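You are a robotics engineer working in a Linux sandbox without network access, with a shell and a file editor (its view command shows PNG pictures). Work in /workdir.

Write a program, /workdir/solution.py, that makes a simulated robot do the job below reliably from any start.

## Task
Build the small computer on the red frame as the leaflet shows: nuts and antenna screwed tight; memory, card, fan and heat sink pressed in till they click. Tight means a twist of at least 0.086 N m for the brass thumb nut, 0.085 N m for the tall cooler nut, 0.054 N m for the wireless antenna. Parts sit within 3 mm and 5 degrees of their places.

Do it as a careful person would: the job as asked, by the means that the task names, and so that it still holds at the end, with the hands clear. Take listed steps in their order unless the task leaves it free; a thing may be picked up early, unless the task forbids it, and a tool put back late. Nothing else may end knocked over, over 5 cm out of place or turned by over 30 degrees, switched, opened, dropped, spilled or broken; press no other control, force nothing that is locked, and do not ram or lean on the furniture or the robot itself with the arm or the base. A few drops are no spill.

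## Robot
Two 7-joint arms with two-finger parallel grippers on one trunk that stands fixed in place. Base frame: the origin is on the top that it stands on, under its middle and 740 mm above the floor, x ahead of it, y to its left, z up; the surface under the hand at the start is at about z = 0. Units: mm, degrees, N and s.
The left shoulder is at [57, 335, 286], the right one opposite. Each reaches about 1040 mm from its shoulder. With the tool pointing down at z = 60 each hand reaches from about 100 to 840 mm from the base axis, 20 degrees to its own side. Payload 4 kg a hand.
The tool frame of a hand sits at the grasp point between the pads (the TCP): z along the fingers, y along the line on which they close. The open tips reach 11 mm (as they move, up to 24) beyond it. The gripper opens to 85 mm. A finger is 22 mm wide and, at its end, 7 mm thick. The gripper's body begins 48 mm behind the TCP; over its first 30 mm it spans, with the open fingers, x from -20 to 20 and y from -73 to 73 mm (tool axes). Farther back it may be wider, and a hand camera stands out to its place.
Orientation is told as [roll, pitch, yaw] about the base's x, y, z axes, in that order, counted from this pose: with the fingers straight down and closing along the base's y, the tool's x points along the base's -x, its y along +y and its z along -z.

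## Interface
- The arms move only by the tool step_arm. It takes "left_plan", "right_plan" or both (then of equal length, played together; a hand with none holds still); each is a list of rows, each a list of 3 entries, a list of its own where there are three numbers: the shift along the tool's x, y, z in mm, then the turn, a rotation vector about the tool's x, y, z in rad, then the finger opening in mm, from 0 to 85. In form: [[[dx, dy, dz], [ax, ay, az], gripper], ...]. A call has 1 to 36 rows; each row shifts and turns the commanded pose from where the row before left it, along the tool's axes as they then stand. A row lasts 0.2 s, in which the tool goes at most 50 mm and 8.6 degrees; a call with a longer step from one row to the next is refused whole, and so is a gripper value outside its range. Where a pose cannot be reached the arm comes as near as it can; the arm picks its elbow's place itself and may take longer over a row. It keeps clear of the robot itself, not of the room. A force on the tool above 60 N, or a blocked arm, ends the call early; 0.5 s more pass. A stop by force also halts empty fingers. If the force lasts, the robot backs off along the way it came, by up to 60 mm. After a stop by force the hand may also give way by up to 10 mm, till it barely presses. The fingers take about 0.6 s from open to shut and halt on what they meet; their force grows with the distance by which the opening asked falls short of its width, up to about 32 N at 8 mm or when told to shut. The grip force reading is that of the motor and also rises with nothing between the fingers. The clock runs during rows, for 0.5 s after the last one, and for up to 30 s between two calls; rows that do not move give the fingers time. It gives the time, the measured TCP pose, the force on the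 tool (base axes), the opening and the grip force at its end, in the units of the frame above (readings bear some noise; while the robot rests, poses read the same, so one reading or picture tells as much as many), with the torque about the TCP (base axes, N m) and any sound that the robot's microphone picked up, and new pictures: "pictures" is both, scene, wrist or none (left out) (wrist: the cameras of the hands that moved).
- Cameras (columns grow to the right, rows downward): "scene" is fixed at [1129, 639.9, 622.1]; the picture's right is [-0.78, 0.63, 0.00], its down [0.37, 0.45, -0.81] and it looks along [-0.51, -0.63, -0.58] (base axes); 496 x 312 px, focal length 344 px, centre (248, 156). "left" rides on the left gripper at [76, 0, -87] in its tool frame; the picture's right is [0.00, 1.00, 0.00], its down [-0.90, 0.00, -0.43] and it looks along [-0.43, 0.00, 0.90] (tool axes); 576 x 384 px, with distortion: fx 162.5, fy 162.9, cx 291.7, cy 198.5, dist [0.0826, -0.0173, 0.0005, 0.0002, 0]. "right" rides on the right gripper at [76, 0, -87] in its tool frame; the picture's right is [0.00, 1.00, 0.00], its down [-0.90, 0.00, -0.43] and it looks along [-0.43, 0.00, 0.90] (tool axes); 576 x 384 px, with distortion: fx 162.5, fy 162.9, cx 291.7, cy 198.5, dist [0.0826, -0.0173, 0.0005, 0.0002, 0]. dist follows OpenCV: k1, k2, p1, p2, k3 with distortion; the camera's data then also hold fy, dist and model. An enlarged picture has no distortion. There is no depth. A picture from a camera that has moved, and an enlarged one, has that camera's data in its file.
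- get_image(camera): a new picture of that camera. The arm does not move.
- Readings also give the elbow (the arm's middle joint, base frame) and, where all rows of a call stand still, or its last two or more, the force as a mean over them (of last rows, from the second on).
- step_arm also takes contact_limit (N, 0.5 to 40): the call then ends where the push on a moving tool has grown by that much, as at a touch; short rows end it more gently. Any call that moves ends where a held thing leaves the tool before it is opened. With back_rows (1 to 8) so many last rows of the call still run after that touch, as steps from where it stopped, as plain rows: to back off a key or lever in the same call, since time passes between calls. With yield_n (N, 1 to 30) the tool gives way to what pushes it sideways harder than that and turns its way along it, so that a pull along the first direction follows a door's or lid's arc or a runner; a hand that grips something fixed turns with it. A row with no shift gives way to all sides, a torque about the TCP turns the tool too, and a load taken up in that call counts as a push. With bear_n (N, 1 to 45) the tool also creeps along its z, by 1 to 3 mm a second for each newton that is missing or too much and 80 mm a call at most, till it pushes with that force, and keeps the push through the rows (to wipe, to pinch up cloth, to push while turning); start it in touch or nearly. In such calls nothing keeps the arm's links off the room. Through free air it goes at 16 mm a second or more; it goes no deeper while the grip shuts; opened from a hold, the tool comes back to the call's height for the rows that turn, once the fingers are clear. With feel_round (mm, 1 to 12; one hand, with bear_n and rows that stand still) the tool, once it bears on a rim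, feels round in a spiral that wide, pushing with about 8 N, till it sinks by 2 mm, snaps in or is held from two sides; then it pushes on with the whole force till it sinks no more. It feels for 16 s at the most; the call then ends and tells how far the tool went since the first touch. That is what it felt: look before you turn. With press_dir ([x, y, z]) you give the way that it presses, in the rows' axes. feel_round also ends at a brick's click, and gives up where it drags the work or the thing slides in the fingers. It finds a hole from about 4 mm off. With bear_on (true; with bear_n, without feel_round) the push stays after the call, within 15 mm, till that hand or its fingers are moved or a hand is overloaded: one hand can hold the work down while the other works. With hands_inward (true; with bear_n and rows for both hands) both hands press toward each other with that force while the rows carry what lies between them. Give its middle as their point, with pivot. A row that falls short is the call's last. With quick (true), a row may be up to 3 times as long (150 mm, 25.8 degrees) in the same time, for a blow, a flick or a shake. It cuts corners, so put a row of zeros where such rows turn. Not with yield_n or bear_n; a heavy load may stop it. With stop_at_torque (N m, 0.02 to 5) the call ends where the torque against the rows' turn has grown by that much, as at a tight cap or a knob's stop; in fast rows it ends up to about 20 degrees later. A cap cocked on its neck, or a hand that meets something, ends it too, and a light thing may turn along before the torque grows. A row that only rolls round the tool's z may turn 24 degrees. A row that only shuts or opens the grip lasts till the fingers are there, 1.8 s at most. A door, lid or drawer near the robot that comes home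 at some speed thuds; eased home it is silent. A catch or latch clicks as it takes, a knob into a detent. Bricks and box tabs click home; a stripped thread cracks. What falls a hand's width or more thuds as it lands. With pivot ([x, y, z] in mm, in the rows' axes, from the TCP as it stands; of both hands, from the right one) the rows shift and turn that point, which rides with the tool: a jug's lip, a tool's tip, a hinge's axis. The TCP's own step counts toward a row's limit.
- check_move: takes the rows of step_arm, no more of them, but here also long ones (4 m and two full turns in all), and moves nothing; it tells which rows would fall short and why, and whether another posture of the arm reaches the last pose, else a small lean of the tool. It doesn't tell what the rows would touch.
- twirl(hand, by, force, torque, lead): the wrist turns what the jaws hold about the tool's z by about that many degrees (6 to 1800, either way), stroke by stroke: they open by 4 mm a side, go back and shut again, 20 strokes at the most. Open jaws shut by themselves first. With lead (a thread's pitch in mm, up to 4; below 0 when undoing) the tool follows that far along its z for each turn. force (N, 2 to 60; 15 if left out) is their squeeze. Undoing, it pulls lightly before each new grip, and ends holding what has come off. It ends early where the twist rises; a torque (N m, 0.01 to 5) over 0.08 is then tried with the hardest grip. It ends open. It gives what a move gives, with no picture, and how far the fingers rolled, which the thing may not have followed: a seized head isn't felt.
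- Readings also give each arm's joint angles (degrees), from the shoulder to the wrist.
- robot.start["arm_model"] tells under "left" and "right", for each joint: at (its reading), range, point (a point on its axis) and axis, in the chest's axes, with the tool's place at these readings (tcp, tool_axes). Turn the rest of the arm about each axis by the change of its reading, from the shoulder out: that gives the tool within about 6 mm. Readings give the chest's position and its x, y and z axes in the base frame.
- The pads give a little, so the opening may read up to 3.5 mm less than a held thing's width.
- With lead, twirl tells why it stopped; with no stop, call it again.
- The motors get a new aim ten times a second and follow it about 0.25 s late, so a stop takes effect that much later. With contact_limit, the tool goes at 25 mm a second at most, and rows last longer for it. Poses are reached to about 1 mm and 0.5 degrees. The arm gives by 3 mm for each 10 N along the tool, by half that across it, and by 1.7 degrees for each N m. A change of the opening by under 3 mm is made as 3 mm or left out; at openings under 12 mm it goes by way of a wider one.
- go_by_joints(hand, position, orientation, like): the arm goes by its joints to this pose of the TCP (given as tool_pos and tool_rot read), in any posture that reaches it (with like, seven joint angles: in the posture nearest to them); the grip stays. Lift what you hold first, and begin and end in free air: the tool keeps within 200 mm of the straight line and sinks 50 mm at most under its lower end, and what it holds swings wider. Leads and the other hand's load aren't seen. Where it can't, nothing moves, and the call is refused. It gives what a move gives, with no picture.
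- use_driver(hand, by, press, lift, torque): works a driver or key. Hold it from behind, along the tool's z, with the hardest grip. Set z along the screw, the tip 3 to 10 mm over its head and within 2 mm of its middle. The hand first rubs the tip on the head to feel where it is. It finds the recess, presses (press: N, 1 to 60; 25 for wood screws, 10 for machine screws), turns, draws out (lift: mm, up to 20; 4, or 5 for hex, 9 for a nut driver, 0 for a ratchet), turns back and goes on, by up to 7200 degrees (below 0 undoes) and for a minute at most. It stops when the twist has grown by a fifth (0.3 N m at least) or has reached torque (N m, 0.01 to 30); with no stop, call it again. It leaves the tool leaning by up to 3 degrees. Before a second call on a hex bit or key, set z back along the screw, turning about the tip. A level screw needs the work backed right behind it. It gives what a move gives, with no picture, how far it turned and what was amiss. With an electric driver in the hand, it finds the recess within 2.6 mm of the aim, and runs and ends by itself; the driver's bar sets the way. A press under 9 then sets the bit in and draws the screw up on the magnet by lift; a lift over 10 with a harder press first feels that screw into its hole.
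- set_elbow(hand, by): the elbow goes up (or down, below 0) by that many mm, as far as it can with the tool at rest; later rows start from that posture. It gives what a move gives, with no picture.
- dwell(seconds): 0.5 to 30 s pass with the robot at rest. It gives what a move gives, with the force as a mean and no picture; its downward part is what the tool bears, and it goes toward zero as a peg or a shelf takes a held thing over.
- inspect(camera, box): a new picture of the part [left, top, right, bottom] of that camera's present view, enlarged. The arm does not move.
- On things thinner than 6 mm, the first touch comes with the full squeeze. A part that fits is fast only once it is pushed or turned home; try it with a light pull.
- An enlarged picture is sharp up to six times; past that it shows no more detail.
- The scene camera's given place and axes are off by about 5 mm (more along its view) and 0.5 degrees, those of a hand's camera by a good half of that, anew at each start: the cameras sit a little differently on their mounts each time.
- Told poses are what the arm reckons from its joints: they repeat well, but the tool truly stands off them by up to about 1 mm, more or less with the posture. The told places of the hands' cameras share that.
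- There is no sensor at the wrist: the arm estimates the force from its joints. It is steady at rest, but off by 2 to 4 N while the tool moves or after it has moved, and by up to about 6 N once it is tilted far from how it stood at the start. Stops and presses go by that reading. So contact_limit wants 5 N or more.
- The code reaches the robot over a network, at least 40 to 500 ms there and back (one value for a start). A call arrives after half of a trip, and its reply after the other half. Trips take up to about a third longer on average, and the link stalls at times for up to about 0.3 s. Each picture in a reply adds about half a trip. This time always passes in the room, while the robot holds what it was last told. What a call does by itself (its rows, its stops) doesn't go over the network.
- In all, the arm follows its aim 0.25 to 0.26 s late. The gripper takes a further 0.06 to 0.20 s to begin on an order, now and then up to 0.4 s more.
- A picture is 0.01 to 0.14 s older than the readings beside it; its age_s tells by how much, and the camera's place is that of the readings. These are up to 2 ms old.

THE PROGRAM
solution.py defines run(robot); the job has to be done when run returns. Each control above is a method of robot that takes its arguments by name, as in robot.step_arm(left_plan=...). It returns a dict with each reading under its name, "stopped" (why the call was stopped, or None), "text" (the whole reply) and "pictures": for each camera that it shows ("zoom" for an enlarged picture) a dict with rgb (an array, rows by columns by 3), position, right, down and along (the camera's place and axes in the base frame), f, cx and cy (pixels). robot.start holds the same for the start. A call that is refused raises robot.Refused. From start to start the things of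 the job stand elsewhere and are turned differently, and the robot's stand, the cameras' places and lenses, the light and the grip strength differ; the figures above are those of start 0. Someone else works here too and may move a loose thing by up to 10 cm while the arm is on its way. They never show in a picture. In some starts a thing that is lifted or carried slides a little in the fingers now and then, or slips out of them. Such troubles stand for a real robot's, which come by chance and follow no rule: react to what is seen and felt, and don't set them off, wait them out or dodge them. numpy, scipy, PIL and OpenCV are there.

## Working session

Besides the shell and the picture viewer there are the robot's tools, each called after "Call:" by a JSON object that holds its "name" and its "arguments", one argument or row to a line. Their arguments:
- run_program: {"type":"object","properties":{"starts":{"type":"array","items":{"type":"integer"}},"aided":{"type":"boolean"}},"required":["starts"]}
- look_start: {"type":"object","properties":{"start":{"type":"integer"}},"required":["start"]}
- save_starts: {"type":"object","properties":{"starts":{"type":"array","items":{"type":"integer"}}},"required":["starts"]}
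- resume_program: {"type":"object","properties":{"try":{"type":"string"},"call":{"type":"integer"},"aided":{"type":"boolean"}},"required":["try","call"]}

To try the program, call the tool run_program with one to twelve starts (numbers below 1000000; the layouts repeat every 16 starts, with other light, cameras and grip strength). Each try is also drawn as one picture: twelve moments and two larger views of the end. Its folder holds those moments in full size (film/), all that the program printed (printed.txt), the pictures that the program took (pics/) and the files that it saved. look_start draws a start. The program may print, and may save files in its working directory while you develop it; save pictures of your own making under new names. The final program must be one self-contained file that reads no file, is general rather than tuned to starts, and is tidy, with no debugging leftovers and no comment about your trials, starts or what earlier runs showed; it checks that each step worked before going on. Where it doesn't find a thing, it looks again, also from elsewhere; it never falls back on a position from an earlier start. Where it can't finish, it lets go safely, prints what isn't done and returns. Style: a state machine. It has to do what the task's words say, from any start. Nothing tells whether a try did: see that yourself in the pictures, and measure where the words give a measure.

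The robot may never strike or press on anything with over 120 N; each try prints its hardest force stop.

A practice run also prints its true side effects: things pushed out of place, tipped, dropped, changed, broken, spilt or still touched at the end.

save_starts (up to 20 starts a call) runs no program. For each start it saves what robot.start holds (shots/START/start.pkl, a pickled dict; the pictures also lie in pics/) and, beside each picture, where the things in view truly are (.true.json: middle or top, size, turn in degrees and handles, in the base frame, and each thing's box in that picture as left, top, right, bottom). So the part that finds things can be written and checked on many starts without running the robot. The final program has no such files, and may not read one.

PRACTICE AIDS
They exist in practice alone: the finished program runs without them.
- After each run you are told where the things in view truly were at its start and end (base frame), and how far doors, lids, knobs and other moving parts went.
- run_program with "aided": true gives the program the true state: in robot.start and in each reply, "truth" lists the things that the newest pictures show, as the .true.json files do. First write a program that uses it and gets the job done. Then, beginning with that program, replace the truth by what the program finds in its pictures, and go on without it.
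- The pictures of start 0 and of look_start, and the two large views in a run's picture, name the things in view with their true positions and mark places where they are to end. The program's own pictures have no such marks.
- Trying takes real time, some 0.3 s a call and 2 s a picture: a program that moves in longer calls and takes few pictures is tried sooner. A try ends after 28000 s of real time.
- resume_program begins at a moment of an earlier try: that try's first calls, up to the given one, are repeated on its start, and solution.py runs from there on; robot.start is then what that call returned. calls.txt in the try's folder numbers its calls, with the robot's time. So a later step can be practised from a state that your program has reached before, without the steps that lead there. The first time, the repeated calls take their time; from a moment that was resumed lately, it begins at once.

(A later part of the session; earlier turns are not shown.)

```bash
cd /workdir && cat src/g_plan.py src/h_find.py
```

```text
# --------------------------------------------------------------------------
# What stands where on the bench, and how a part gets to its seat.
# --------------------------------------------------------------------------

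@dataclass(eq=False)
class Thing:
    shape: Shape
    pose: np.ndarray
    kind: Kind = None
    holder: object = None
    examined: bool = False

    @property
    def middle(self):
        return carry(self.pose, self.shape.middle)

    @property
    def corners(self):
        return carry(self.pose, box_corners(self.shape.bounds))


@dataclass
class Bench:
    frame: Thing = None
    mat: Thing = None
    clearings: tuple = ()
    fixtures: list = field(default_factory=list)
    loose: list = field(default_factory=list)
    mounted: list = field(default_factory=list)

    def things(self, *without):
        return [thing for thing in [self.frame, *self.fixtures, *self.loose, *self.mounted] if thing and thing not in without]

    def hiding(self, *without):
        """The things as the cameras' code takes them."""
        return [(thing.shape, thing.pose) for thing in self.things(*without)]

    def host(self, step):
        return next(thing for thing in [self.frame, *self.mounted] if thing.kind is step.host)

    def seat(self, step):
        host = self.host(step).pose
        return shift(carry(host, step.seat)) @ turn(Z, heading(host[:3, 0]))

    def move_frame(self, change):
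        for thing in [self.frame, *self.mounted]:
            thing.pose = change @ thing.pose

    def missing(self, kind):
        return sum(step.kind is kind for step in STEPS) - sum(thing.kind is kind for thing in self.things())

    @property
    def complete(self):
        return not any(self.missing(kind) for kind in KINDS)

    def relief(self, *without):
        return Relief(self.things(*without) + [self.mat] * bool(self.mat))


class Relief:
    """How high things stand over each square millimetre of the table."""

    CORNER, SIZE = np.array([100, -650]), (1300, 900)

    def __init__(self, things):
        self.maps = {0: np.zeros(self.SIZE, np.uint16)}     # in tenths of a millimetre
        boxes = [carry(thing.pose, box_corners(box)) for thing in things for box in thing.shape.solids]
        for corners in sorted(boxes, key=lambda corners: corners[:, 2].max()):
            outline = cv2.convexHull(((corners[:, :2] - self.CORNER) * 16).round().astype(np.int32))
            cv2.fillConvexPoly(self.maps[0], outline, float(10 * corners[:, 2].max()), shift=4)

    def heights(self, points, radius=0):
        """The greatest height within the radius of each point."""
        radius = round(radius)
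        if radius not in self.maps:
            shape = cv2.MORPH_ELLIPSE if radius < 10 else cv2.MORPH_RECT
            self.maps[radius] = cv2.dilate(self.maps[0], cv2.getStructuringElement(shape, (2 * radius + 1,) * 2))
        columns, rows = ((points[..., k] - self.CORNER[k] + 0.5).astype(int).clip(0, self.SIZE[1 - k] - 1) for k in range(2))
        return self.maps[radius][rows, columns] / 10

    def headroom(self, poses, groups, margin=0.0):
        """For each pose, how far its groups of points stay over all that is within the margin of them."""
        room = np.full(len(poses), np.inf)
        for points, radius in groups:
            placed = carry(poses, points)
            over = placed[..., 2] - self.heights(placed, radius + margin)
            room = np.minimum(room, over.min(1) - (radius - 1.2) / 2)
        return room

    def cramp(self, tools, widths):
        """How little room the hand has at these poses, to shut on these widths; infinite where it has none."""
        costs = np.full(len(tools), np.inf)
        for width in np.unique(widths):
            hand, free = hand_skin(slack(width), width), np.flatnonzero(widths == width)
            for group in ((hand[0][0][::23], 1.2), *hand[::-1]):
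                free = free[self.headroom(tools[free], [group]) > 0.2]
            costs[free] = np.clip(1 - self.headroom(tools[free], hand, 2) / 1.5, 0, 1.3)
        return costs

    def passes(self, arm, poses):
        """Whether the upper arm and the forearm stay clear."""
        elbow, wrist = arm.limbs(poses)
        points = np.array([a + share * (b - a) for a, b in ((arm.shoulder, elbow), (elbow, wrist)) for share in (0.35, 0.55, 0.75, 1)])
        return (points[..., 2] - self.heights(points, 40)).min(0) > 50


@dataclass
class Leg:
    """Where a held part goes next: to its seat, to a rest on the bench, or into the other hand."""
    end: str
    pose: np.ndarray
    grip: Grips = None


def tilts(poses, grips, most_lean=65.0, most_slant=38.0):
    """For each pose of a part and each grip, the cost of the tool's lean and of the slant of its fingers' line."""
    leans = np.degrees(np.arccos(np.clip(-poses[:, 2, :3] @ grips.poses[:, :3, 2].T, -1, 1)))
    slants = np.degrees(np.arcsin(np.abs(poses[:, 2, :3] @ grips.poses[:, :3, 1].T).clip(0, 1)))
    return np.where((leans <= most_lean) & (slants <= most_slant), (leans / 25) ** 2 + (slants / 15) ** 2, np.inf)


def strain(relief, arm, poses, grips, lift, costs, enough=np.inf):
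    """Adds to such a table what the arm's reach and the room for the hand cost, from the cheapest entries on, till enough remain."""
    rows, columns = np.nonzero(np.isfinite(costs))
    tools, table = poses[rows] @ grips.poses[columns], np.full(costs.shape, np.inf)
    costs = costs[rows, columns] + (np.where(relief.passes(arm, tools), arm.effort(tools, lift), np.inf) if arm else 0)
    order = np.argsort(costs)[:np.isfinite(costs).sum()]
    for chosen in np.array_split(order, len(order) // 150 + 1):
        table[rows[chosen], columns[chosen]] = costs[chosen] + relief.cramp(tools[chosen], grips.widths[columns[chosen]])
        if np.isfinite(table).sum() >= enough:
            break
    return table


class Planner:
    """Weighs the ways of getting one part to its seat: in one go, by way of the bench, or from hand to hand."""

    DETOUR, MOST_LEGS = 4.0, 3
    MEETING = np.array([520.0, 0.0, 220.0])

    def __init__(self, bench, crew, part, step):
        self.bench, self.crew, self.part, self.step = bench, crew, part, step
        self.kind, self.grips = part.kind, part.kind.grips
        self.relief = bench.relief(part)
        self.memo = {}

    def bearable(self, cost, legs):
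        """Whether a way of so many legs is good enough not to look for longer ones."""
        return cost < (np.inf if legs == self.MOST_LEGS else 2 + (self.DETOUR + 2) * legs)

    def pick(self):
        """The arm that is to pick the part up, the twin of the part's pose that its grip refers to, and that grip."""
        for legs in range(1, self.MOST_LEGS + 1):
            cost, arm, twin, grip = self.pickup(self.part.pose, legs)
            if self.bearable(cost, legs):
                return arm, twin, grip
        raise Trouble('there is no way to take it to its place')

    def next_leg(self, arm, grip):
        for legs in range(1, self.MOST_LEGS + 1):
            costs = {'seat': self.at_seat(arm, grip).min(), 'rest': self.by_rest(grip, legs).min(), 'pass': self.by_pass(arm, grip, legs)[0].min()}
            if self.bearable(min(costs.values()), legs):
                end = min(costs, key=costs.get)
                if end == 'seat':
                    return Leg(end, self.seats[self.at_seat(arm, grip).argmin()])
                if end == 'rest':
                    return self.resting(arm, grip, self.kind.rests[self.by_rest(grip, legs).argmin()], legs - 1)
                costs, poses, takers = self.by_pass(arm, grip, legs)
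                return Leg(end, poses[0, costs.argmin()], takers[costs.argmin()])
        raise Trouble('it cannot be put anywhere as it is held')

    def pickup(self, pose, legs):
        """The best way of picking the part up from this pose: its cost, the arm, the pose's twin and the grip."""
        twins, ways = self.kind.twins(pose), []
        for arm in self.crew.arms:
            costs = tilts(twins, self.grips) + self.holding(arm, legs) + 0.7 * (arm is not self.crew.nearest(pose[:3, 3]))
            table = strain(self.relief, arm, twins, self.grips, 16, costs, 200)
            twin, grip = np.unravel_index(table.argmin(), table.shape)
            ways.append((table.min(), arm, twins[twin], self.grips[grip]))
        return min(ways, key=lambda way: way[0])

    def holding(self, arm, legs):
        """The cost of getting to the seat in at most so many legs from each of the part's grips."""
        if (arm, legs) not in self.memo:
            if legs == 1:
                costs = self.at_seat(arm, self.grips).min(0) + self.grips.costs
            else:
                costs = np.minimum(self.holding(arm, legs - 1), self.by_rest(self.grips, legs).min(0) + self.grips.costs)
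                if self.passable:
                    twins = self.kind.twins(self.part.pose)
                    givers = self.shortlist(strain(self.relief, arm, twins, self.grips, 16, tilts(twins, self.grips) + self.grips.costs).min(0))
                    passed = self.by_pass(arm, self.grips[givers], legs)[0].min(1, initial=np.inf)
                    costs[givers] = np.minimum(costs[givers], passed + self.grips.costs[givers])
            self.memo[arm, legs] = costs
        return self.memo[arm, legs]

    # -- straight to the seat

    @cached_property
    def seats(self):
        return self.kind.twins(raised(self.bench.seat(self.step), self.step.rest * bool(self.step.thread)))

    def at_seat(self, arm, grips):
        costs = tilts(self.seats, grips, 51 if self.step.thread else 36)
        if self.step.press_at:
            costs += np.linalg.norm((carry(grips.poses, (0, 0, 20)) - self.step.press_at)[:, :2], axis=1) / 12
        return strain(self.relief, arm, self.seats, grips, self.step.mouth + 6, costs)

    # -- by way of the bench

    def grounded(self, grips):
        """The cost of each grip on the part when it rests on open ground, for each way in which it can."""
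        if grips is not self.grips or 'grounded' not in self.memo:
            twins = [self.kind.twins(self.kind.shape.rested(stance, 0), 2) for stance in self.kind.rests]
            costs = np.array([strain(Relief([]), None, poses, grips, 0, tilts(poses, grips, most_slant=8)).min(0) for poses in twins])
            if grips is not self.grips:
                return costs
            self.memo['grounded'] = costs
        return self.memo['grounded']

    def by_rest(self, grips, legs):
        if legs == 1:
            return np.full((1, len(grips)), np.inf)
        again = np.min([(self.grounded(self.grips) + self.holding(arm, legs - 1)).min(1) for arm in self.crew.arms], 0)
        return self.grounded(grips) + again[:, None] + self.DETOUR

    def spots(self):
        """A few open places where the part could be put down, each with its cost."""
        points, room = self.bench.clearings
        reach = self.kind.shape.radius + 6
        crowding = sum(np.clip(self.relief.heights(points[:, None] + circle(radius, 0, 24), 8) - 0.4 * radius, 0, 25).mean(1)
                       for radius in (25, 45, 70, 100, 140))
        costs = crowding / 5 + np.linalg.norm(points - self.part.middle, axis=1) / 400 + 0.5 * (points[:, 2] < MAT_TOP)
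        costs[(room < reach) | (self.relief.heights(points, reach) > MAT_TOP + 1)] = np.inf
        for _ in range(10):
            if np.isfinite(costs).any():
                yield points[costs.argmin()], costs.min()
                costs[np.linalg.norm(points - points[costs.argmin()], axis=1) < 90] = np.inf

    def resting(self, arm, grip, stance, legs=0):
        """The leg that puts the part down in this stance, where it can be taken on in so many more."""
        shape, best = self.kind.shape, (np.inf, None)
        turned = np.concatenate([self.kind.twins(turn(Z, yaw) @ stance, 2) for yaw in range(0, 360, 15)])
        for spot, cost in self.spots():
            poses = np.array([shape.rested(shift(spot - carry(pose, shape.middle)) @ pose, spot[2]) for pose in turned])
            costs = cost + strain(self.relief, arm, poses, grip, 30, tilts(poses, grip, most_slant=8))[:, 0]
            for number in np.argsort(costs)[:12:4 if stance is not UPRIGHT else 12]:
                if costs[number] < best[0]:
                    total = costs[number] + (self.pickup(poses[number], legs)[0] if legs else 0)
                    best = min(best, (total, poses[number]), key=lambda way: way[0])
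        if best[1] is None:
            raise Trouble('there is no room to put it down')
        return Leg('rest', best[1])

    # -- from hand to hand

    @property
    def passable(self):
        return self.kind.turns and self.kind.shape.radius > 22

    def shortlist(self, costs, count=30):
        """The cheapest grips that are unlike each other."""
        poses, kept = self.grips.poses, []
        free = np.isfinite(costs)
        for best in np.argsort(costs):
            if free[best] and len(kept) < count:
                kept.append(best)
                free &= (np.linalg.norm(poses[:, :3, 3] - poses[best, :3, 3], axis=1) > 9) | ((poses * poses[best])[:, :3, :3].sum((1, 2)) < 2.96)
        return np.array(kept, int)

    def by_pass(self, giver, given, legs):
        """For each given grip and each of a few for the other hand: the cost, and the pose in which the part is passed; also those few."""
        if legs == 1 or not self.passable:
            return np.full((len(given), 1), np.inf), None, None
        taker = self.crew.other(giver)
        takers = self.shortlist(self.holding(taker, legs - 1))
        if not len(takers):
            return np.full((len(given), 1), np.inf), None, None
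        taken = self.grips[takers]
        first, second = np.broadcast_arrays(given.poses[:, None], taken.poses[None])
        across = unit(second[..., :3, 2] - first[..., :3, 2] + 1e-6) * giver.side
        ahead = first[..., :3, 2] + second[..., :3, 2] + 1e-3 * first[..., :3, 0]
        ahead = unit(ahead - dot(ahead, across)[..., None] * across)
        upright = np.tile(np.eye(4), (*ahead.shape[:2], 1, 1))
        upright[..., :3, :3] = np.stack([np.cross(across, -ahead), across, -ahead], -2)
        upright[..., :3, 3] = -(upright[..., :3, :3] @ (first + second)[..., :3, 3:])[..., 0] / 2
        poses = np.array([shift(self.MEETING) @ turn(Y, -pitch) @ upright for pitch in (0, 20, 40, 60, 80)])
        costs = giver.effort(poses @ first) + taker.effort(poses @ second) + taker.effort(poses @ second @ shift(0, 0, -90))
        costs[:, angle_between(first[..., :3, 2], second[..., :3, 2]) < 75] = np.inf
        poses, costs = np.take_along_axis(poses, costs.argmin(0)[None, ..., None, None], 0)[0], costs.min(0)
        for width in np.unique(taken.widths):
            points = np.vstack([skin(boxes, 11) for boxes in finger_solids(slack(width, 12), width)] + [skin(PALM, 16), skin(CUFF, 32)])
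            for row, (pose, held) in enumerate(zip(given.poses, given.widths)):
                chosen = np.flatnonzero(np.isfinite(costs[row]) & (taken.widths == width))
                near = [within(inverse(pose) @ taken.poses[chosen], points, hand_solids(slack(held)), margin) for margin in (6, 14)]
                costs[row, chosen] += np.where(near[0], np.inf, 1.5 * near[1])
        return costs + self.holding(taker, legs - 1)[takers] + self.DETOUR, poses, taken


# --------------------------------------------------------------------------
# Finding the frame, the mat and the leaflet, and where the hands' cameras truly sit.
# --------------------------------------------------------------------------

def likeliest(likeness, poses, sigma, blur):
    """The best pose that can be reached from the best of these, and its score."""
    poses = np.array(poses)
    poses = distinct(poses, likeness(poses, blur, stride=2), likeness.shape, 2 * blur, 2, 2)
    poses, scores = climb(likeness, poses, np.array(sigma, float), np.geomspace(blur, 1.5, 7))
    return poses[0], scores[0]


def scattered(pose, shape, xs, ys, yaws, zs=(0,)):
    """The pose, shifted by all of these and turned about the shape's middle."""
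    steps = np.array(list(itertools.product(xs, ys, zs, (0,), (0,), yaws)), float)
    return list(jolted(np.tile(pose, (len(steps), 1, 1)), steps, shape.middle))


def spot_frame(views):
    """The frame's rough pose from wide pictures, or None."""
    poses, near = [], range(-45, 46, 15)
    for view in views:
        _, _, stats, middles = cv2.connectedComponentsWithStats((tint_map(view.hsv, 'red') > 128).astype(np.uint8))
        for point, pixels in zip(view.on_level(middles[1:], PLATE_TOP), stats[1:, cv2.CC_STAT_AREA]):
            if 12000 < pixels / view.scale(point) ** 2 < 90000:
                poses += scattered(shift((point - FRAME.middle) * (1, 1, 0)), FRAME, near, near, range(0, 360, 10))
    if not poses:
        return None
    pose, score = likeliest(Likeness(FRAME, views), poses, (10, 10, 0, 0, 0, 4), 10)
    return pose if score > 0.3 else None


def calibrate(frame, views, pad_view):
    """Fits a camera's mounting to the frame, seen from several sides, and to the finger pads.

    Returns the mounting's error, the frame's pose and the share of supported edges.
    """
    near = range(-20, 21, 10)
    frame = likeliest(Likeness(FRAME, views[:1]), scattered(frame, FRAME, near, near, (-4, 0, 4, 176, 180, 184), near), (5, 5, 5, 0, 0, 2), 6)[0]
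    frame = fit(FRAME, frame, views[:1], (9, 9, 9, 0.5, 0.5, 3), reaches=(6, 5, 4, 3, 2, 1.5))[0]
    closer = frame[2, 3] / -views[0].told[2, 2]
    frame = shift(closer * views[0].told[:3, 2]) @ frame
    frame = shift(*frame[:2, 3], 0) @ turn(Z, heading(frame[:3, 0]))
    error, support = shift(0, 0, closer), 0.0
    for pad_views, height, reaches in (((), 0.1, (7, 6, 5, 4, 3, 2, 1.5, 1)), ((pad_view,), 1.0, (1.5, 1.2, 1, 0.7, 0.5, 0.4))):
        sightings = [Sighting(FRAME, view, lambda x, view=view: (nudged(frame, x[6:]), view.told @ nudged(error, x)))
                     for view in views]
        sightings += [Sighting(pads_shape(view.opening), view, lambda x, view=view: (view.tool, view.told @ nudged(error, x)),
                               fingers=False) for view in pad_views]
        x, support = adjust(sightings, (3, 3, 3, 0.4, 0.4, 0.4, 5, 5, height, 0.1, 0.1, 1), reaches)
        error, frame = nudged(error, x), nudged(frame, x[6:])
    return error, frame, support


def ground_maps(pose, views, pitch):
    """A grid on the table round the pose, with maps of how well the views show mat at its points, and wood."""
    grid = carry(pose, np.stack(np.broadcast_arrays(*np.ogrid[-320:321:pitch, -640:641:pitch], MAT_TOP / 2), -1))
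    shown, seen = np.zeros((2, *grid.shape[:2])), 0.1
    for view in views:
        pixels = view.project(grid)
        weight = view.holds(pixels) * (view.eye[2] / np.linalg.norm(grid - view.eye, axis=-1)) ** 6
        shown += [weight * sample(tint_map(view.hsv, name), pixels) / 255 for name in ('mat', 'wood')]
        seen += weight
    return grid, shown / seen


def find_mat(frame, views):
    """The pose of the mat that the frame stands on, and the share of it that shows."""
    found, cells = [], tuple(np.ptp(MAT.bounds, axis=0)[1::-1].astype(int) // 8)
    for yaw in range(-12, 13, 2):
        pose = shift(carry(frame, FRAME.middle * (1, 1, 0))) @ turn(Z, heading(frame[:3, 0]) + yaw)
        grid, (mat, wood) = ground_maps(pose, views, 8)
        shares = cv2.blur(mat - wood, cells, borderType=cv2.BORDER_CONSTANT)
        pose[:2, 3] = grid.reshape(-1, 3)[shares.argmax(), :2]
        found.append((shares.max(), pose))
    share, pose = max(found, key=lambda item: item[0])
    return fit(MAT, pose, views, (6, 6, 0.1, 0.02, 0.02, 1), reaches=(12, 9, 6, 4, 3, 2))[0], share


def find_clearings(mat, views):
    """Points on the bare mat and on the table on the robot's side of it, and how far the ground is bare round each."""
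    grid, maps = ground_maps(mat, views, 4)
    x, y, _ = np.moveaxis(carry(inverse(mat), grid), -1, 0)
    on_mat, before = ((np.abs(y) < MAT.bounds[1, 1]) & side for side in (np.abs(x) < MAT.bounds[1, 0], x < MAT.bounds[0, 0]))
    room = sum(4 * cv2.distanceTransform(np.uint8(where & (shows > 0.3)), cv2.DIST_L2, 5) for where, shows in zip((on_mat, before), maps))
    grid[..., 2] = MAT_TOP * on_mat
    chosen = ((room > 12) & (x > MAT.bounds[0, 0] - 90))[::3, ::3]
    return grid[::3, ::3][chosen], room[::3, ::3][chosen]


def find_leaflet(mat, views):
    """The pose of the leaflet, which stands between the mat and the robot, and its score."""
    poses = scattered(shift(mat[:3, 3]), LEAFLET_MARGIN, range(-400, -159, 12), range(-360, 361, 24), range(-20, 21, 5))
    return likeliest(Likeness(LEAFLET_MARGIN, views, ground='wood'), poses, (8, 20, 0, 0, 0, 3), 8)
```

```bash
cd /workdir && cat src/i_scout.py
```

```text
# --------------------------------------------------------------------------
# Moving over the bench, and keeping what is known of it true.
# --------------------------------------------------------------------------

class Crew:
    """Both arms. One works at a time, while the other waits at its side."""

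    CLEARANCE = 18.0    # over what is known to stand there
    BLIND = 140.0       # height of the TCP while something may stand where it isn't known

    def __init__(self, robot, bench):
        self.bench = bench
        self.arms = Arm(robot, 'left'), Arm(robot, 'right')

    def other(self, arm):
        return self.arms[1 - self.arms.index(arm)]

    def nearest(self, point):
        return min(self.arms, key=lambda arm: np.linalg.norm(point - arm.shoulder))

    @staticmethod
    def outline(arm, opening):
        """Points on the hand and on what it holds."""
        groups = hand_skin(float(round(max(opening, arm.opening))), float(round(min(opening, arm.opening))))
        if arm.load:
            groups += ((carry(arm.load.pose, skin([arm.load.part.shape.bounds], 12)), 6.0),)
        return groups

    def clear_over(self, arm, pose):
        """The pose, raised as far as the open hand needs."""
        room = self.bench.relief().headroom(pose[None], self.outline(arm, 85), 6)[0]
        height = max(pose[2, 3] + max(self.CLEARANCE - room, 0), 0 if self.bench.complete else self.BLIND)
        return arm.within_reach(at_height(pose, height))

    def cross(self, arm, goal, opening=None):
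        """Rises as far as is needed, crosses, and comes straight down on the goal."""
        opening = arm.asked if opening is None else opening
        relief, groups = self.bench.relief(*(hand.load.part for hand in self.arms if hand.load)), self.outline(arm, arm.opening if arm.load else opening)
        for height in np.arange(90 if self.bench.complete else self.BLIND, 480, 20):
            start, end = (arm.within_reach(at_height(pose, height)) if pose[2, 3] < height else pose for pose in (arm.aim, goal))
            path = arm.sweep(start, end)
            if relief.headroom(np.array([start, *path]), groups, 22).min() > self.CLEARANCE:
                break
        arm.go(start, opening, *path, goal, rest=1)

    def park(self, arm):
        if apart(arm.pose, arm.rest_pose)[0] > 30:
            self.cross(arm, arm.rest_pose)

    def travel(self, arm, goal, opening=None):
        self.park(self.other(arm))
        self.cross(arm, goal, opening)


class Scout:
    """Finds things with the hands' cameras."""

    FAINT, FOUND, SURE = 0.3, 0.52, 0.6

    def __init__(self, robot, crew, bench):
        self.robot, self.crew, self.bench = robot, crew, bench
        self.calibrated, self.rounds = [], 0

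    # -- the bench as a whole

    def find_frame(self):
        pictures = self.robot.start['pictures']
        frame = spot_frame([View(pictures['scene'])] + [View(pictures[arm.name]) for arm in self.crew.arms])
        for arm, y in itertools.product(self.crew.arms, (250, 0)):
            if frame is None:
                self.crew.travel(arm, arm.within_reach(arm.posed((600, y * arm.side, 330), -Z, 0)), 85)
                frame = spot_frame([arm.look([30, 0, 546, 344])])
        if frame is None:
            raise Trouble('the red frame is nowhere to be seen')
        self.bench.frame = Thing(FRAME, frame)

    def calibrate(self, arm):
        frame, views = self.bench.frame, []
        way = (frame.middle - arm.shoulder) * (1, 1, 0)
        middle = (frame.middle - unit(way) * max(np.linalg.norm(way) - 640, 0)) * (1, 1, 0)
        for roll, height, aside, back in ((90, 210, 30, 0), (0, 170, 0, 40), (-80, 140, -10, 10), (140, 150, -50, 50)):
            position = middle + aside * arm.side * np.cross(Z, unit(way)) - back * unit(way) + height * Z
            self.crew.travel(arm, arm.within_reach(arm.posed(position, -Z, roll * arm.side), 715), 85)
            views.append(arm.look_at(frame.corners))
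        error, pose, support = calibrate(frame.pose, views, arm.look_at(carry(arm.pose, pads_shape(arm.opening).points), 5))
        if support < 0.6:
            raise Trouble(f'the {arm.name} camera does not show the frame as expected')
        arm.mount_error, frame.pose = error, pose
        self.calibrated.append(arm)

    def overview(self, arm):
        """Pictures of the arm's side of the bench, from other places each time."""
        views = []
        for station in range(5):
            zigzag, onward = 45 * (-1) ** (station + self.rounds), 30 + 100 * station + 37 * (self.rounds % 3)
            camera = shift(self.bench.frame.middle * (1, 1, 0) + (zigzag - 50, arm.side * onward, 220))
            self.crew.travel(arm, arm.within_reach(camera @ turn(Z, 90 * arm.side) @ DOWNWARD @ shift(-55, 0, 0), 715), 85)
            views += [arm.look(box) for box in ((90, 60, 330, 220), (254, 60, 494, 220))] + [arm.look((70, 0, 514, 296))]
        return views

    def find_fixtures(self, views):
        mat, share = find_mat(self.bench.frame.pose, views)
        if share < 0.1:
            raise Trouble('the mat cannot be made out')
        leaflet, score = find_leaflet(mat, views)
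        self.bench.mat, self.bench.clearings = Thing(MAT, mat), find_clearings(mat, views)
        if score > self.FAINT:
            self.bench.fixtures.append(Thing(LEAFLET, leaflet))

    def survey(self):
        views = []
        for arm in self.crew.arms:
            if arm not in self.calibrated:
                self.calibrate(arm)
            views += self.overview(arm)
        if not self.bench.mat:
            self.find_fixtures(views[2::3])
        del views[2::3]
        self.search(views)

    def search(self, views):
        """Searches the views for all the parts that are missing."""
        bench, margin = self.bench, 110 + 60 * min(self.rounds, 3)
        region = np.transpose([bench.mat.corners.min(0) - (margin, margin - 80, 0), bench.mat.corners.max(0) + margin - 80])[:2]
        doubtful = []
        for kind in KINDS:
            wanted = bench.missing(kind)
            found = self.candidates(kind, views, region, anyhow=self.rounds > 0) if wanted else []
            sure = max([self.SURE] + [score + 0.06 for _, score in found[wanted:]])
            for pose, score in found:
                (self.add if score > sure else doubtful.append)(Thing(kind.shape, pose, kind))
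            if kind is PROCESSOR and not self.rounds:
                self.find_empty_holder(CARD, views, region)
        for thing in doubtful:
            if bench.missing(thing.kind) and not self.taken(thing) and self.match(thing, self.examine(thing)) and not self.taken(thing):
                self.add(thing)
        self.rounds += 1

    def taken(self, thing):
        """Whether something else is known to be where this thing seems to be."""
        return any(within(inverse(other.pose)[None], thing.middle[None], other.shape.solids, 2)[0] for other in self.bench.things(thing))

    def add(self, thing):
        self.bench.loose.append(thing)
        if thing.kind.holder and thing.pose[2, 2] > 0.96:
            thing.pose = thing.shape.levelled(thing.pose)
            thing.holder = Thing(thing.kind.holder, thing.pose)
            self.bench.fixtures.append(thing.holder)

    def find_empty_holder(self, kind, views, region):
        poses, scores = sweep_views(Likeness(kind.holder, views, self.bench.hiding()), (UPRIGHT,), region, (MAT_TOP,), 2)
        if len(poses) and scores[0] > self.SURE:
            self.bench.fixtures.append(Thing(kind.holder, kind.holder.rested(kind.holder.levelled(poses[0]), MAT_TOP)))

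    def candidates(self, kind, views, region, anyhow, without=()):
        """The likeliest places of a kind, with their scores: as it stands at the start, or anyhow and on anything."""
        others = self.bench.hiding(*without)
        searches = [(Likeness(kind.shape, views, others), kind.levels + (MAT_TOP / 2,) * (anyhow and min(kind.levels) > MAT_TOP))]
        if anyhow:
            searches += [(Likeness(kind.shape, views, others, over=level + 10, ground='any'), (level,)) for level in (PLATE_TOP, BOARD_SEAT + 2)]
        stances = kind.stances if anyhow else (UPRIGHT, *(stance for stance in kind.rests if kind.topples and stance is not UPRIGHT))
        results = [sweep_views(likeness, stances, region if k == 0 else self.footprint(region), levels, kind.turns or 360)
                   for k, (likeness, levels) in enumerate(searches)]
        poses, scores = (np.concatenate(column) for column in zip(*results))
        found = []
        for best in np.argsort(-scores)[:(scores > self.FAINT).sum()]:
            middle = carry(poses[best], kind.shape.middle)
            if all(np.linalg.norm(middle - carry(pose, kind.shape.middle)) > max(kind.shape.radius / 2, 14) for pose, _ in found):
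                found.append((poses[best], scores[best]))
        return found[:4]

    def footprint(self, region):
        """The part of the region that the frame covers."""
        corners = self.bench.frame.corners[:, :2]
        return np.clip(np.transpose([corners.min(0), corners.max(0)]), region[:, :1], region[:, 1:])

    # -- single things

    def examine(self, thing, reach=25.0):
        """Two pictures of a thing and of what is within reach of it, from sides that show it well."""
        arm, rolls = self.crew.nearest(thing.middle), np.arange(-120, 121, 40)
        height = thing.corners[:, 2].max() + 35 + 0.6 * (thing.shape.radius + reach)
        poses = [arm.within_reach(arm.posed((*thing.middle[:2], height), -Z, roll) @ shift(-10, 0, 0)) for roll in rolls]
        points = thing.middle + 0.8 * (thing.corners - thing.middle)
        hidden = np.array([np.any([piercing(pose, shape.solids, points, carry(tool, arm.told_mount[:3, 3]))
                                   for shape, pose in self.bench.hiding(thing, thing.holder)], 0).mean() for tool in poses])
        views = []
        for _ in range(2):
            best = np.argmin(hidden + np.abs(rolls - arm.roll) / 1000)
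            hidden[np.abs(rolls - rolls[best]) < 70] += 1
            self.crew.travel(arm, self.crew.clear_over(arm, poses[best]), 85)
            views.append(arm.look_at(thing.corners, reach))
        return views

    def likeness(self, thing, views):
        foot = thing.shape.heights(thing.pose)[0]
        return Likeness(thing.shape, views, self.bench.hiding(thing, thing.holder), 30, foot + 4, 'ground' if foot < 10 else 'any')

    def match(self, thing, views, flips=True):
        """Brings a thing's pose up to date, if the views show it close to where it was; tells whether they do."""
        shape, likeness = thing.shape, self.likeness(thing, views)
        ways = [turn(Z, yaw) @ over for over in (UPRIGHT, UPSIDE_DOWN) for yaw in range(0, 360 // (thing.kind.turns or 360), 90)]
        starts = np.array([thing.pose @ shift(shape.middle) @ way @ shift(-shape.middle) for way in ways[:None if flips else 1]])
        spin = np.degrees(2.5 / shape.radius)
        poses, scores = climb(likeness, starts, np.array([3, 3, 2, spin, spin, 1.5 * spin]), np.geomspace(2.5, 0.5, 7),
                              lambda trials: 0.06 * (1 - trials[:, 2, 2]))
        if likeness(poses[:1], 0.7)[0] < self.FOUND:
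            return False
        others = self.bench.hiding(thing)
        pose = fit(shape, poses[0], views, (1, 1, 1, spin / 2, spin / 2, spin / 2), others, (1.4, 1.0, 0.7, 0.5))[0]
        if apart(pose, shape.levelled(pose))[1] < 2.5 + 0.5 * spin:
            pose = fit(shape, shape.levelled(pose), views, (1, 1, 1, 0.05, 0.05, spin / 2), others, (1.4, 1.0, 0.7, 0.5, 0.4))[0]
        if thing.holder and not thing.examined and pose[2, 2] > 0.99:
            thing.holder.pose = pose
        thing.pose, thing.examined = pose, True
        return True

    def check_neighbours(self, part):
        """Looks closely at the tall things beside a part, which the hand has to pass."""
        for thing in self.bench.loose:
            distance = np.linalg.norm((carry(thing.pose, thing.shape.points) - part.middle)[:, :2], axis=1).min()
            if not thing.examined and distance < 75 and thing.corners[:, 2].max() > part.middle[2] + 35:
                self.match(thing, self.examine(thing))

    def locate(self, thing):
        """Looks at a loose thing closely, and round about if it is gone; tells whether it was found."""
        if self.match(thing, self.examine(thing)):
            return True
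        region = thing.middle[:2, None] + (-125, 125)
        for pose, _ in self.candidates(thing.kind, self.examine(thing, 125), region, True, (thing, thing.holder))[:2]:
            thing.pose = pose
            if self.match(thing, self.examine(thing)):
                return True
        return False

    def confirm(self, thing, view, sigma=(1, 1, 0.1, 0.03, 0.03, 1)):
        """Corrects a thing's pose a little, for the hand that took the picture; tells whether it is still there."""
        pose = fit(thing.shape, thing.pose, [view], sigma, self.bench.hiding(thing))[0]
        if self.likeness(thing, [view])(pose[None], 0.7)[0] < self.FAINT or apart(pose, thing.pose)[0] > 4:
            return False
        thing.pose = pose
        return True

    # -- what is in a hand, and where it goes

    def follow(self, load, view):
        """Notes how the held part has slid in the fingers; returns by how many millimetres and degrees."""
        shape, before = load.part.shape, load.pose if load.shown is None else load.shown
        likeness = Likeness(shape, [view], ground='any')
        pads, spin = shift(0, 0, tip_reach(load.grip.widths[0]) - 8), np.degrees(1.5 / shape.radius)
        slides = np.array(list(itertools.product(np.arange(-6, 6.1, 1.5), np.arange(-6, 12.1, 1.5), spin * np.arange(-6, 7))))
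        trials = view.tool @ pads @ np.array([shift(x, 0, z) @ turn(Y, angle) for x, z, angle in slides]) @ inverse(pads) @ before
        starts = view.tool @ before, trials[np.argmax(likeness(trials, 1.0) - 0.002 * np.abs(slides / (1, 1, spin)).sum(1))]
        poses = np.array([fit(shape, pose, [view], (0.7, 0.5, 0.7, 0.3, spin, 0.3), reaches=(1.4, 1.0, 0.7, 0.5, 0.4), axes=view.tool)[0]
                          for pose in starts])
        shown = inverse(view.tool) @ poses[np.argmax(likeness(poses, 0.5) - (0, 0.04))]
        distance, angle = apart(before @ shift(shape.middle), shown @ shift(shape.middle))
        slid = distance > (1.8 if load.shown is None else 0.9) or angle > 0.6 + spin / 2
        if slid:
            load.pose = shown @ inverse(before) @ load.pose
        if slid or load.shown is None:
            load.shown = shown
        load.part.pose = view.tool @ load.pose
        return distance * slid, angle * slid

    def align(self, views, point, host=None):
        """Brings the pose of the frame, with all that is on it, up to date near a point; tells whether the views bear it out."""
        bench = self.bench
        bases = [bench.frame, *bench.mounted[:1]]

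        def change(x):
            return nudged(shift(point), x) @ shift(-point)

        sightings = [Sighting(thing.shape, view, lambda x, thing=thing, view=view: (change(x) @ thing.pose, view.pose), bench.hiding(thing))
                     for thing in bases for view in views]
        x, support = adjust(sightings, (1.5, 1.5, 0.5, 0.002, 0.002, 0.2), (3, 2, 1.4, 1, 0.7, 0.5))
        if support < 0.45:
            return False
        bench.move_frame(change(x))
        if host and host not in bases:
            host.pose = fit(host.shape, host.pose, views, (0.5, 0.5, 0.02, 0.002, 0.002, 0.7), bench.hiding(host), (1, 0.7, 0.5))[0]
        return True

    def check_frame(self, arm):
        """Looks at the whole frame, and searches for it if it has been moved."""
        frame, near = self.bench.frame, range(-110, 111, 10)
        self.crew.travel(arm, arm.within_reach(arm.posed(frame.middle + (-30, 0, 210), -Z, 90 * arm.side), 715))
        views = [arm.look_at(frame.corners, 70)]
        if not self.align(views, frame.middle):
            poses = scattered(frame.pose, FRAME, near, near, range(-20, 21, 5))
            self.bench.move_frame(likeliest(Likeness(FRAME, views), poses, (6, 6, 0, 0, 0, 2), 7)[0] @ inverse(frame.pose))
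            if not self.align(views, frame.middle):
                raise Trouble('the frame cannot be made out')
```

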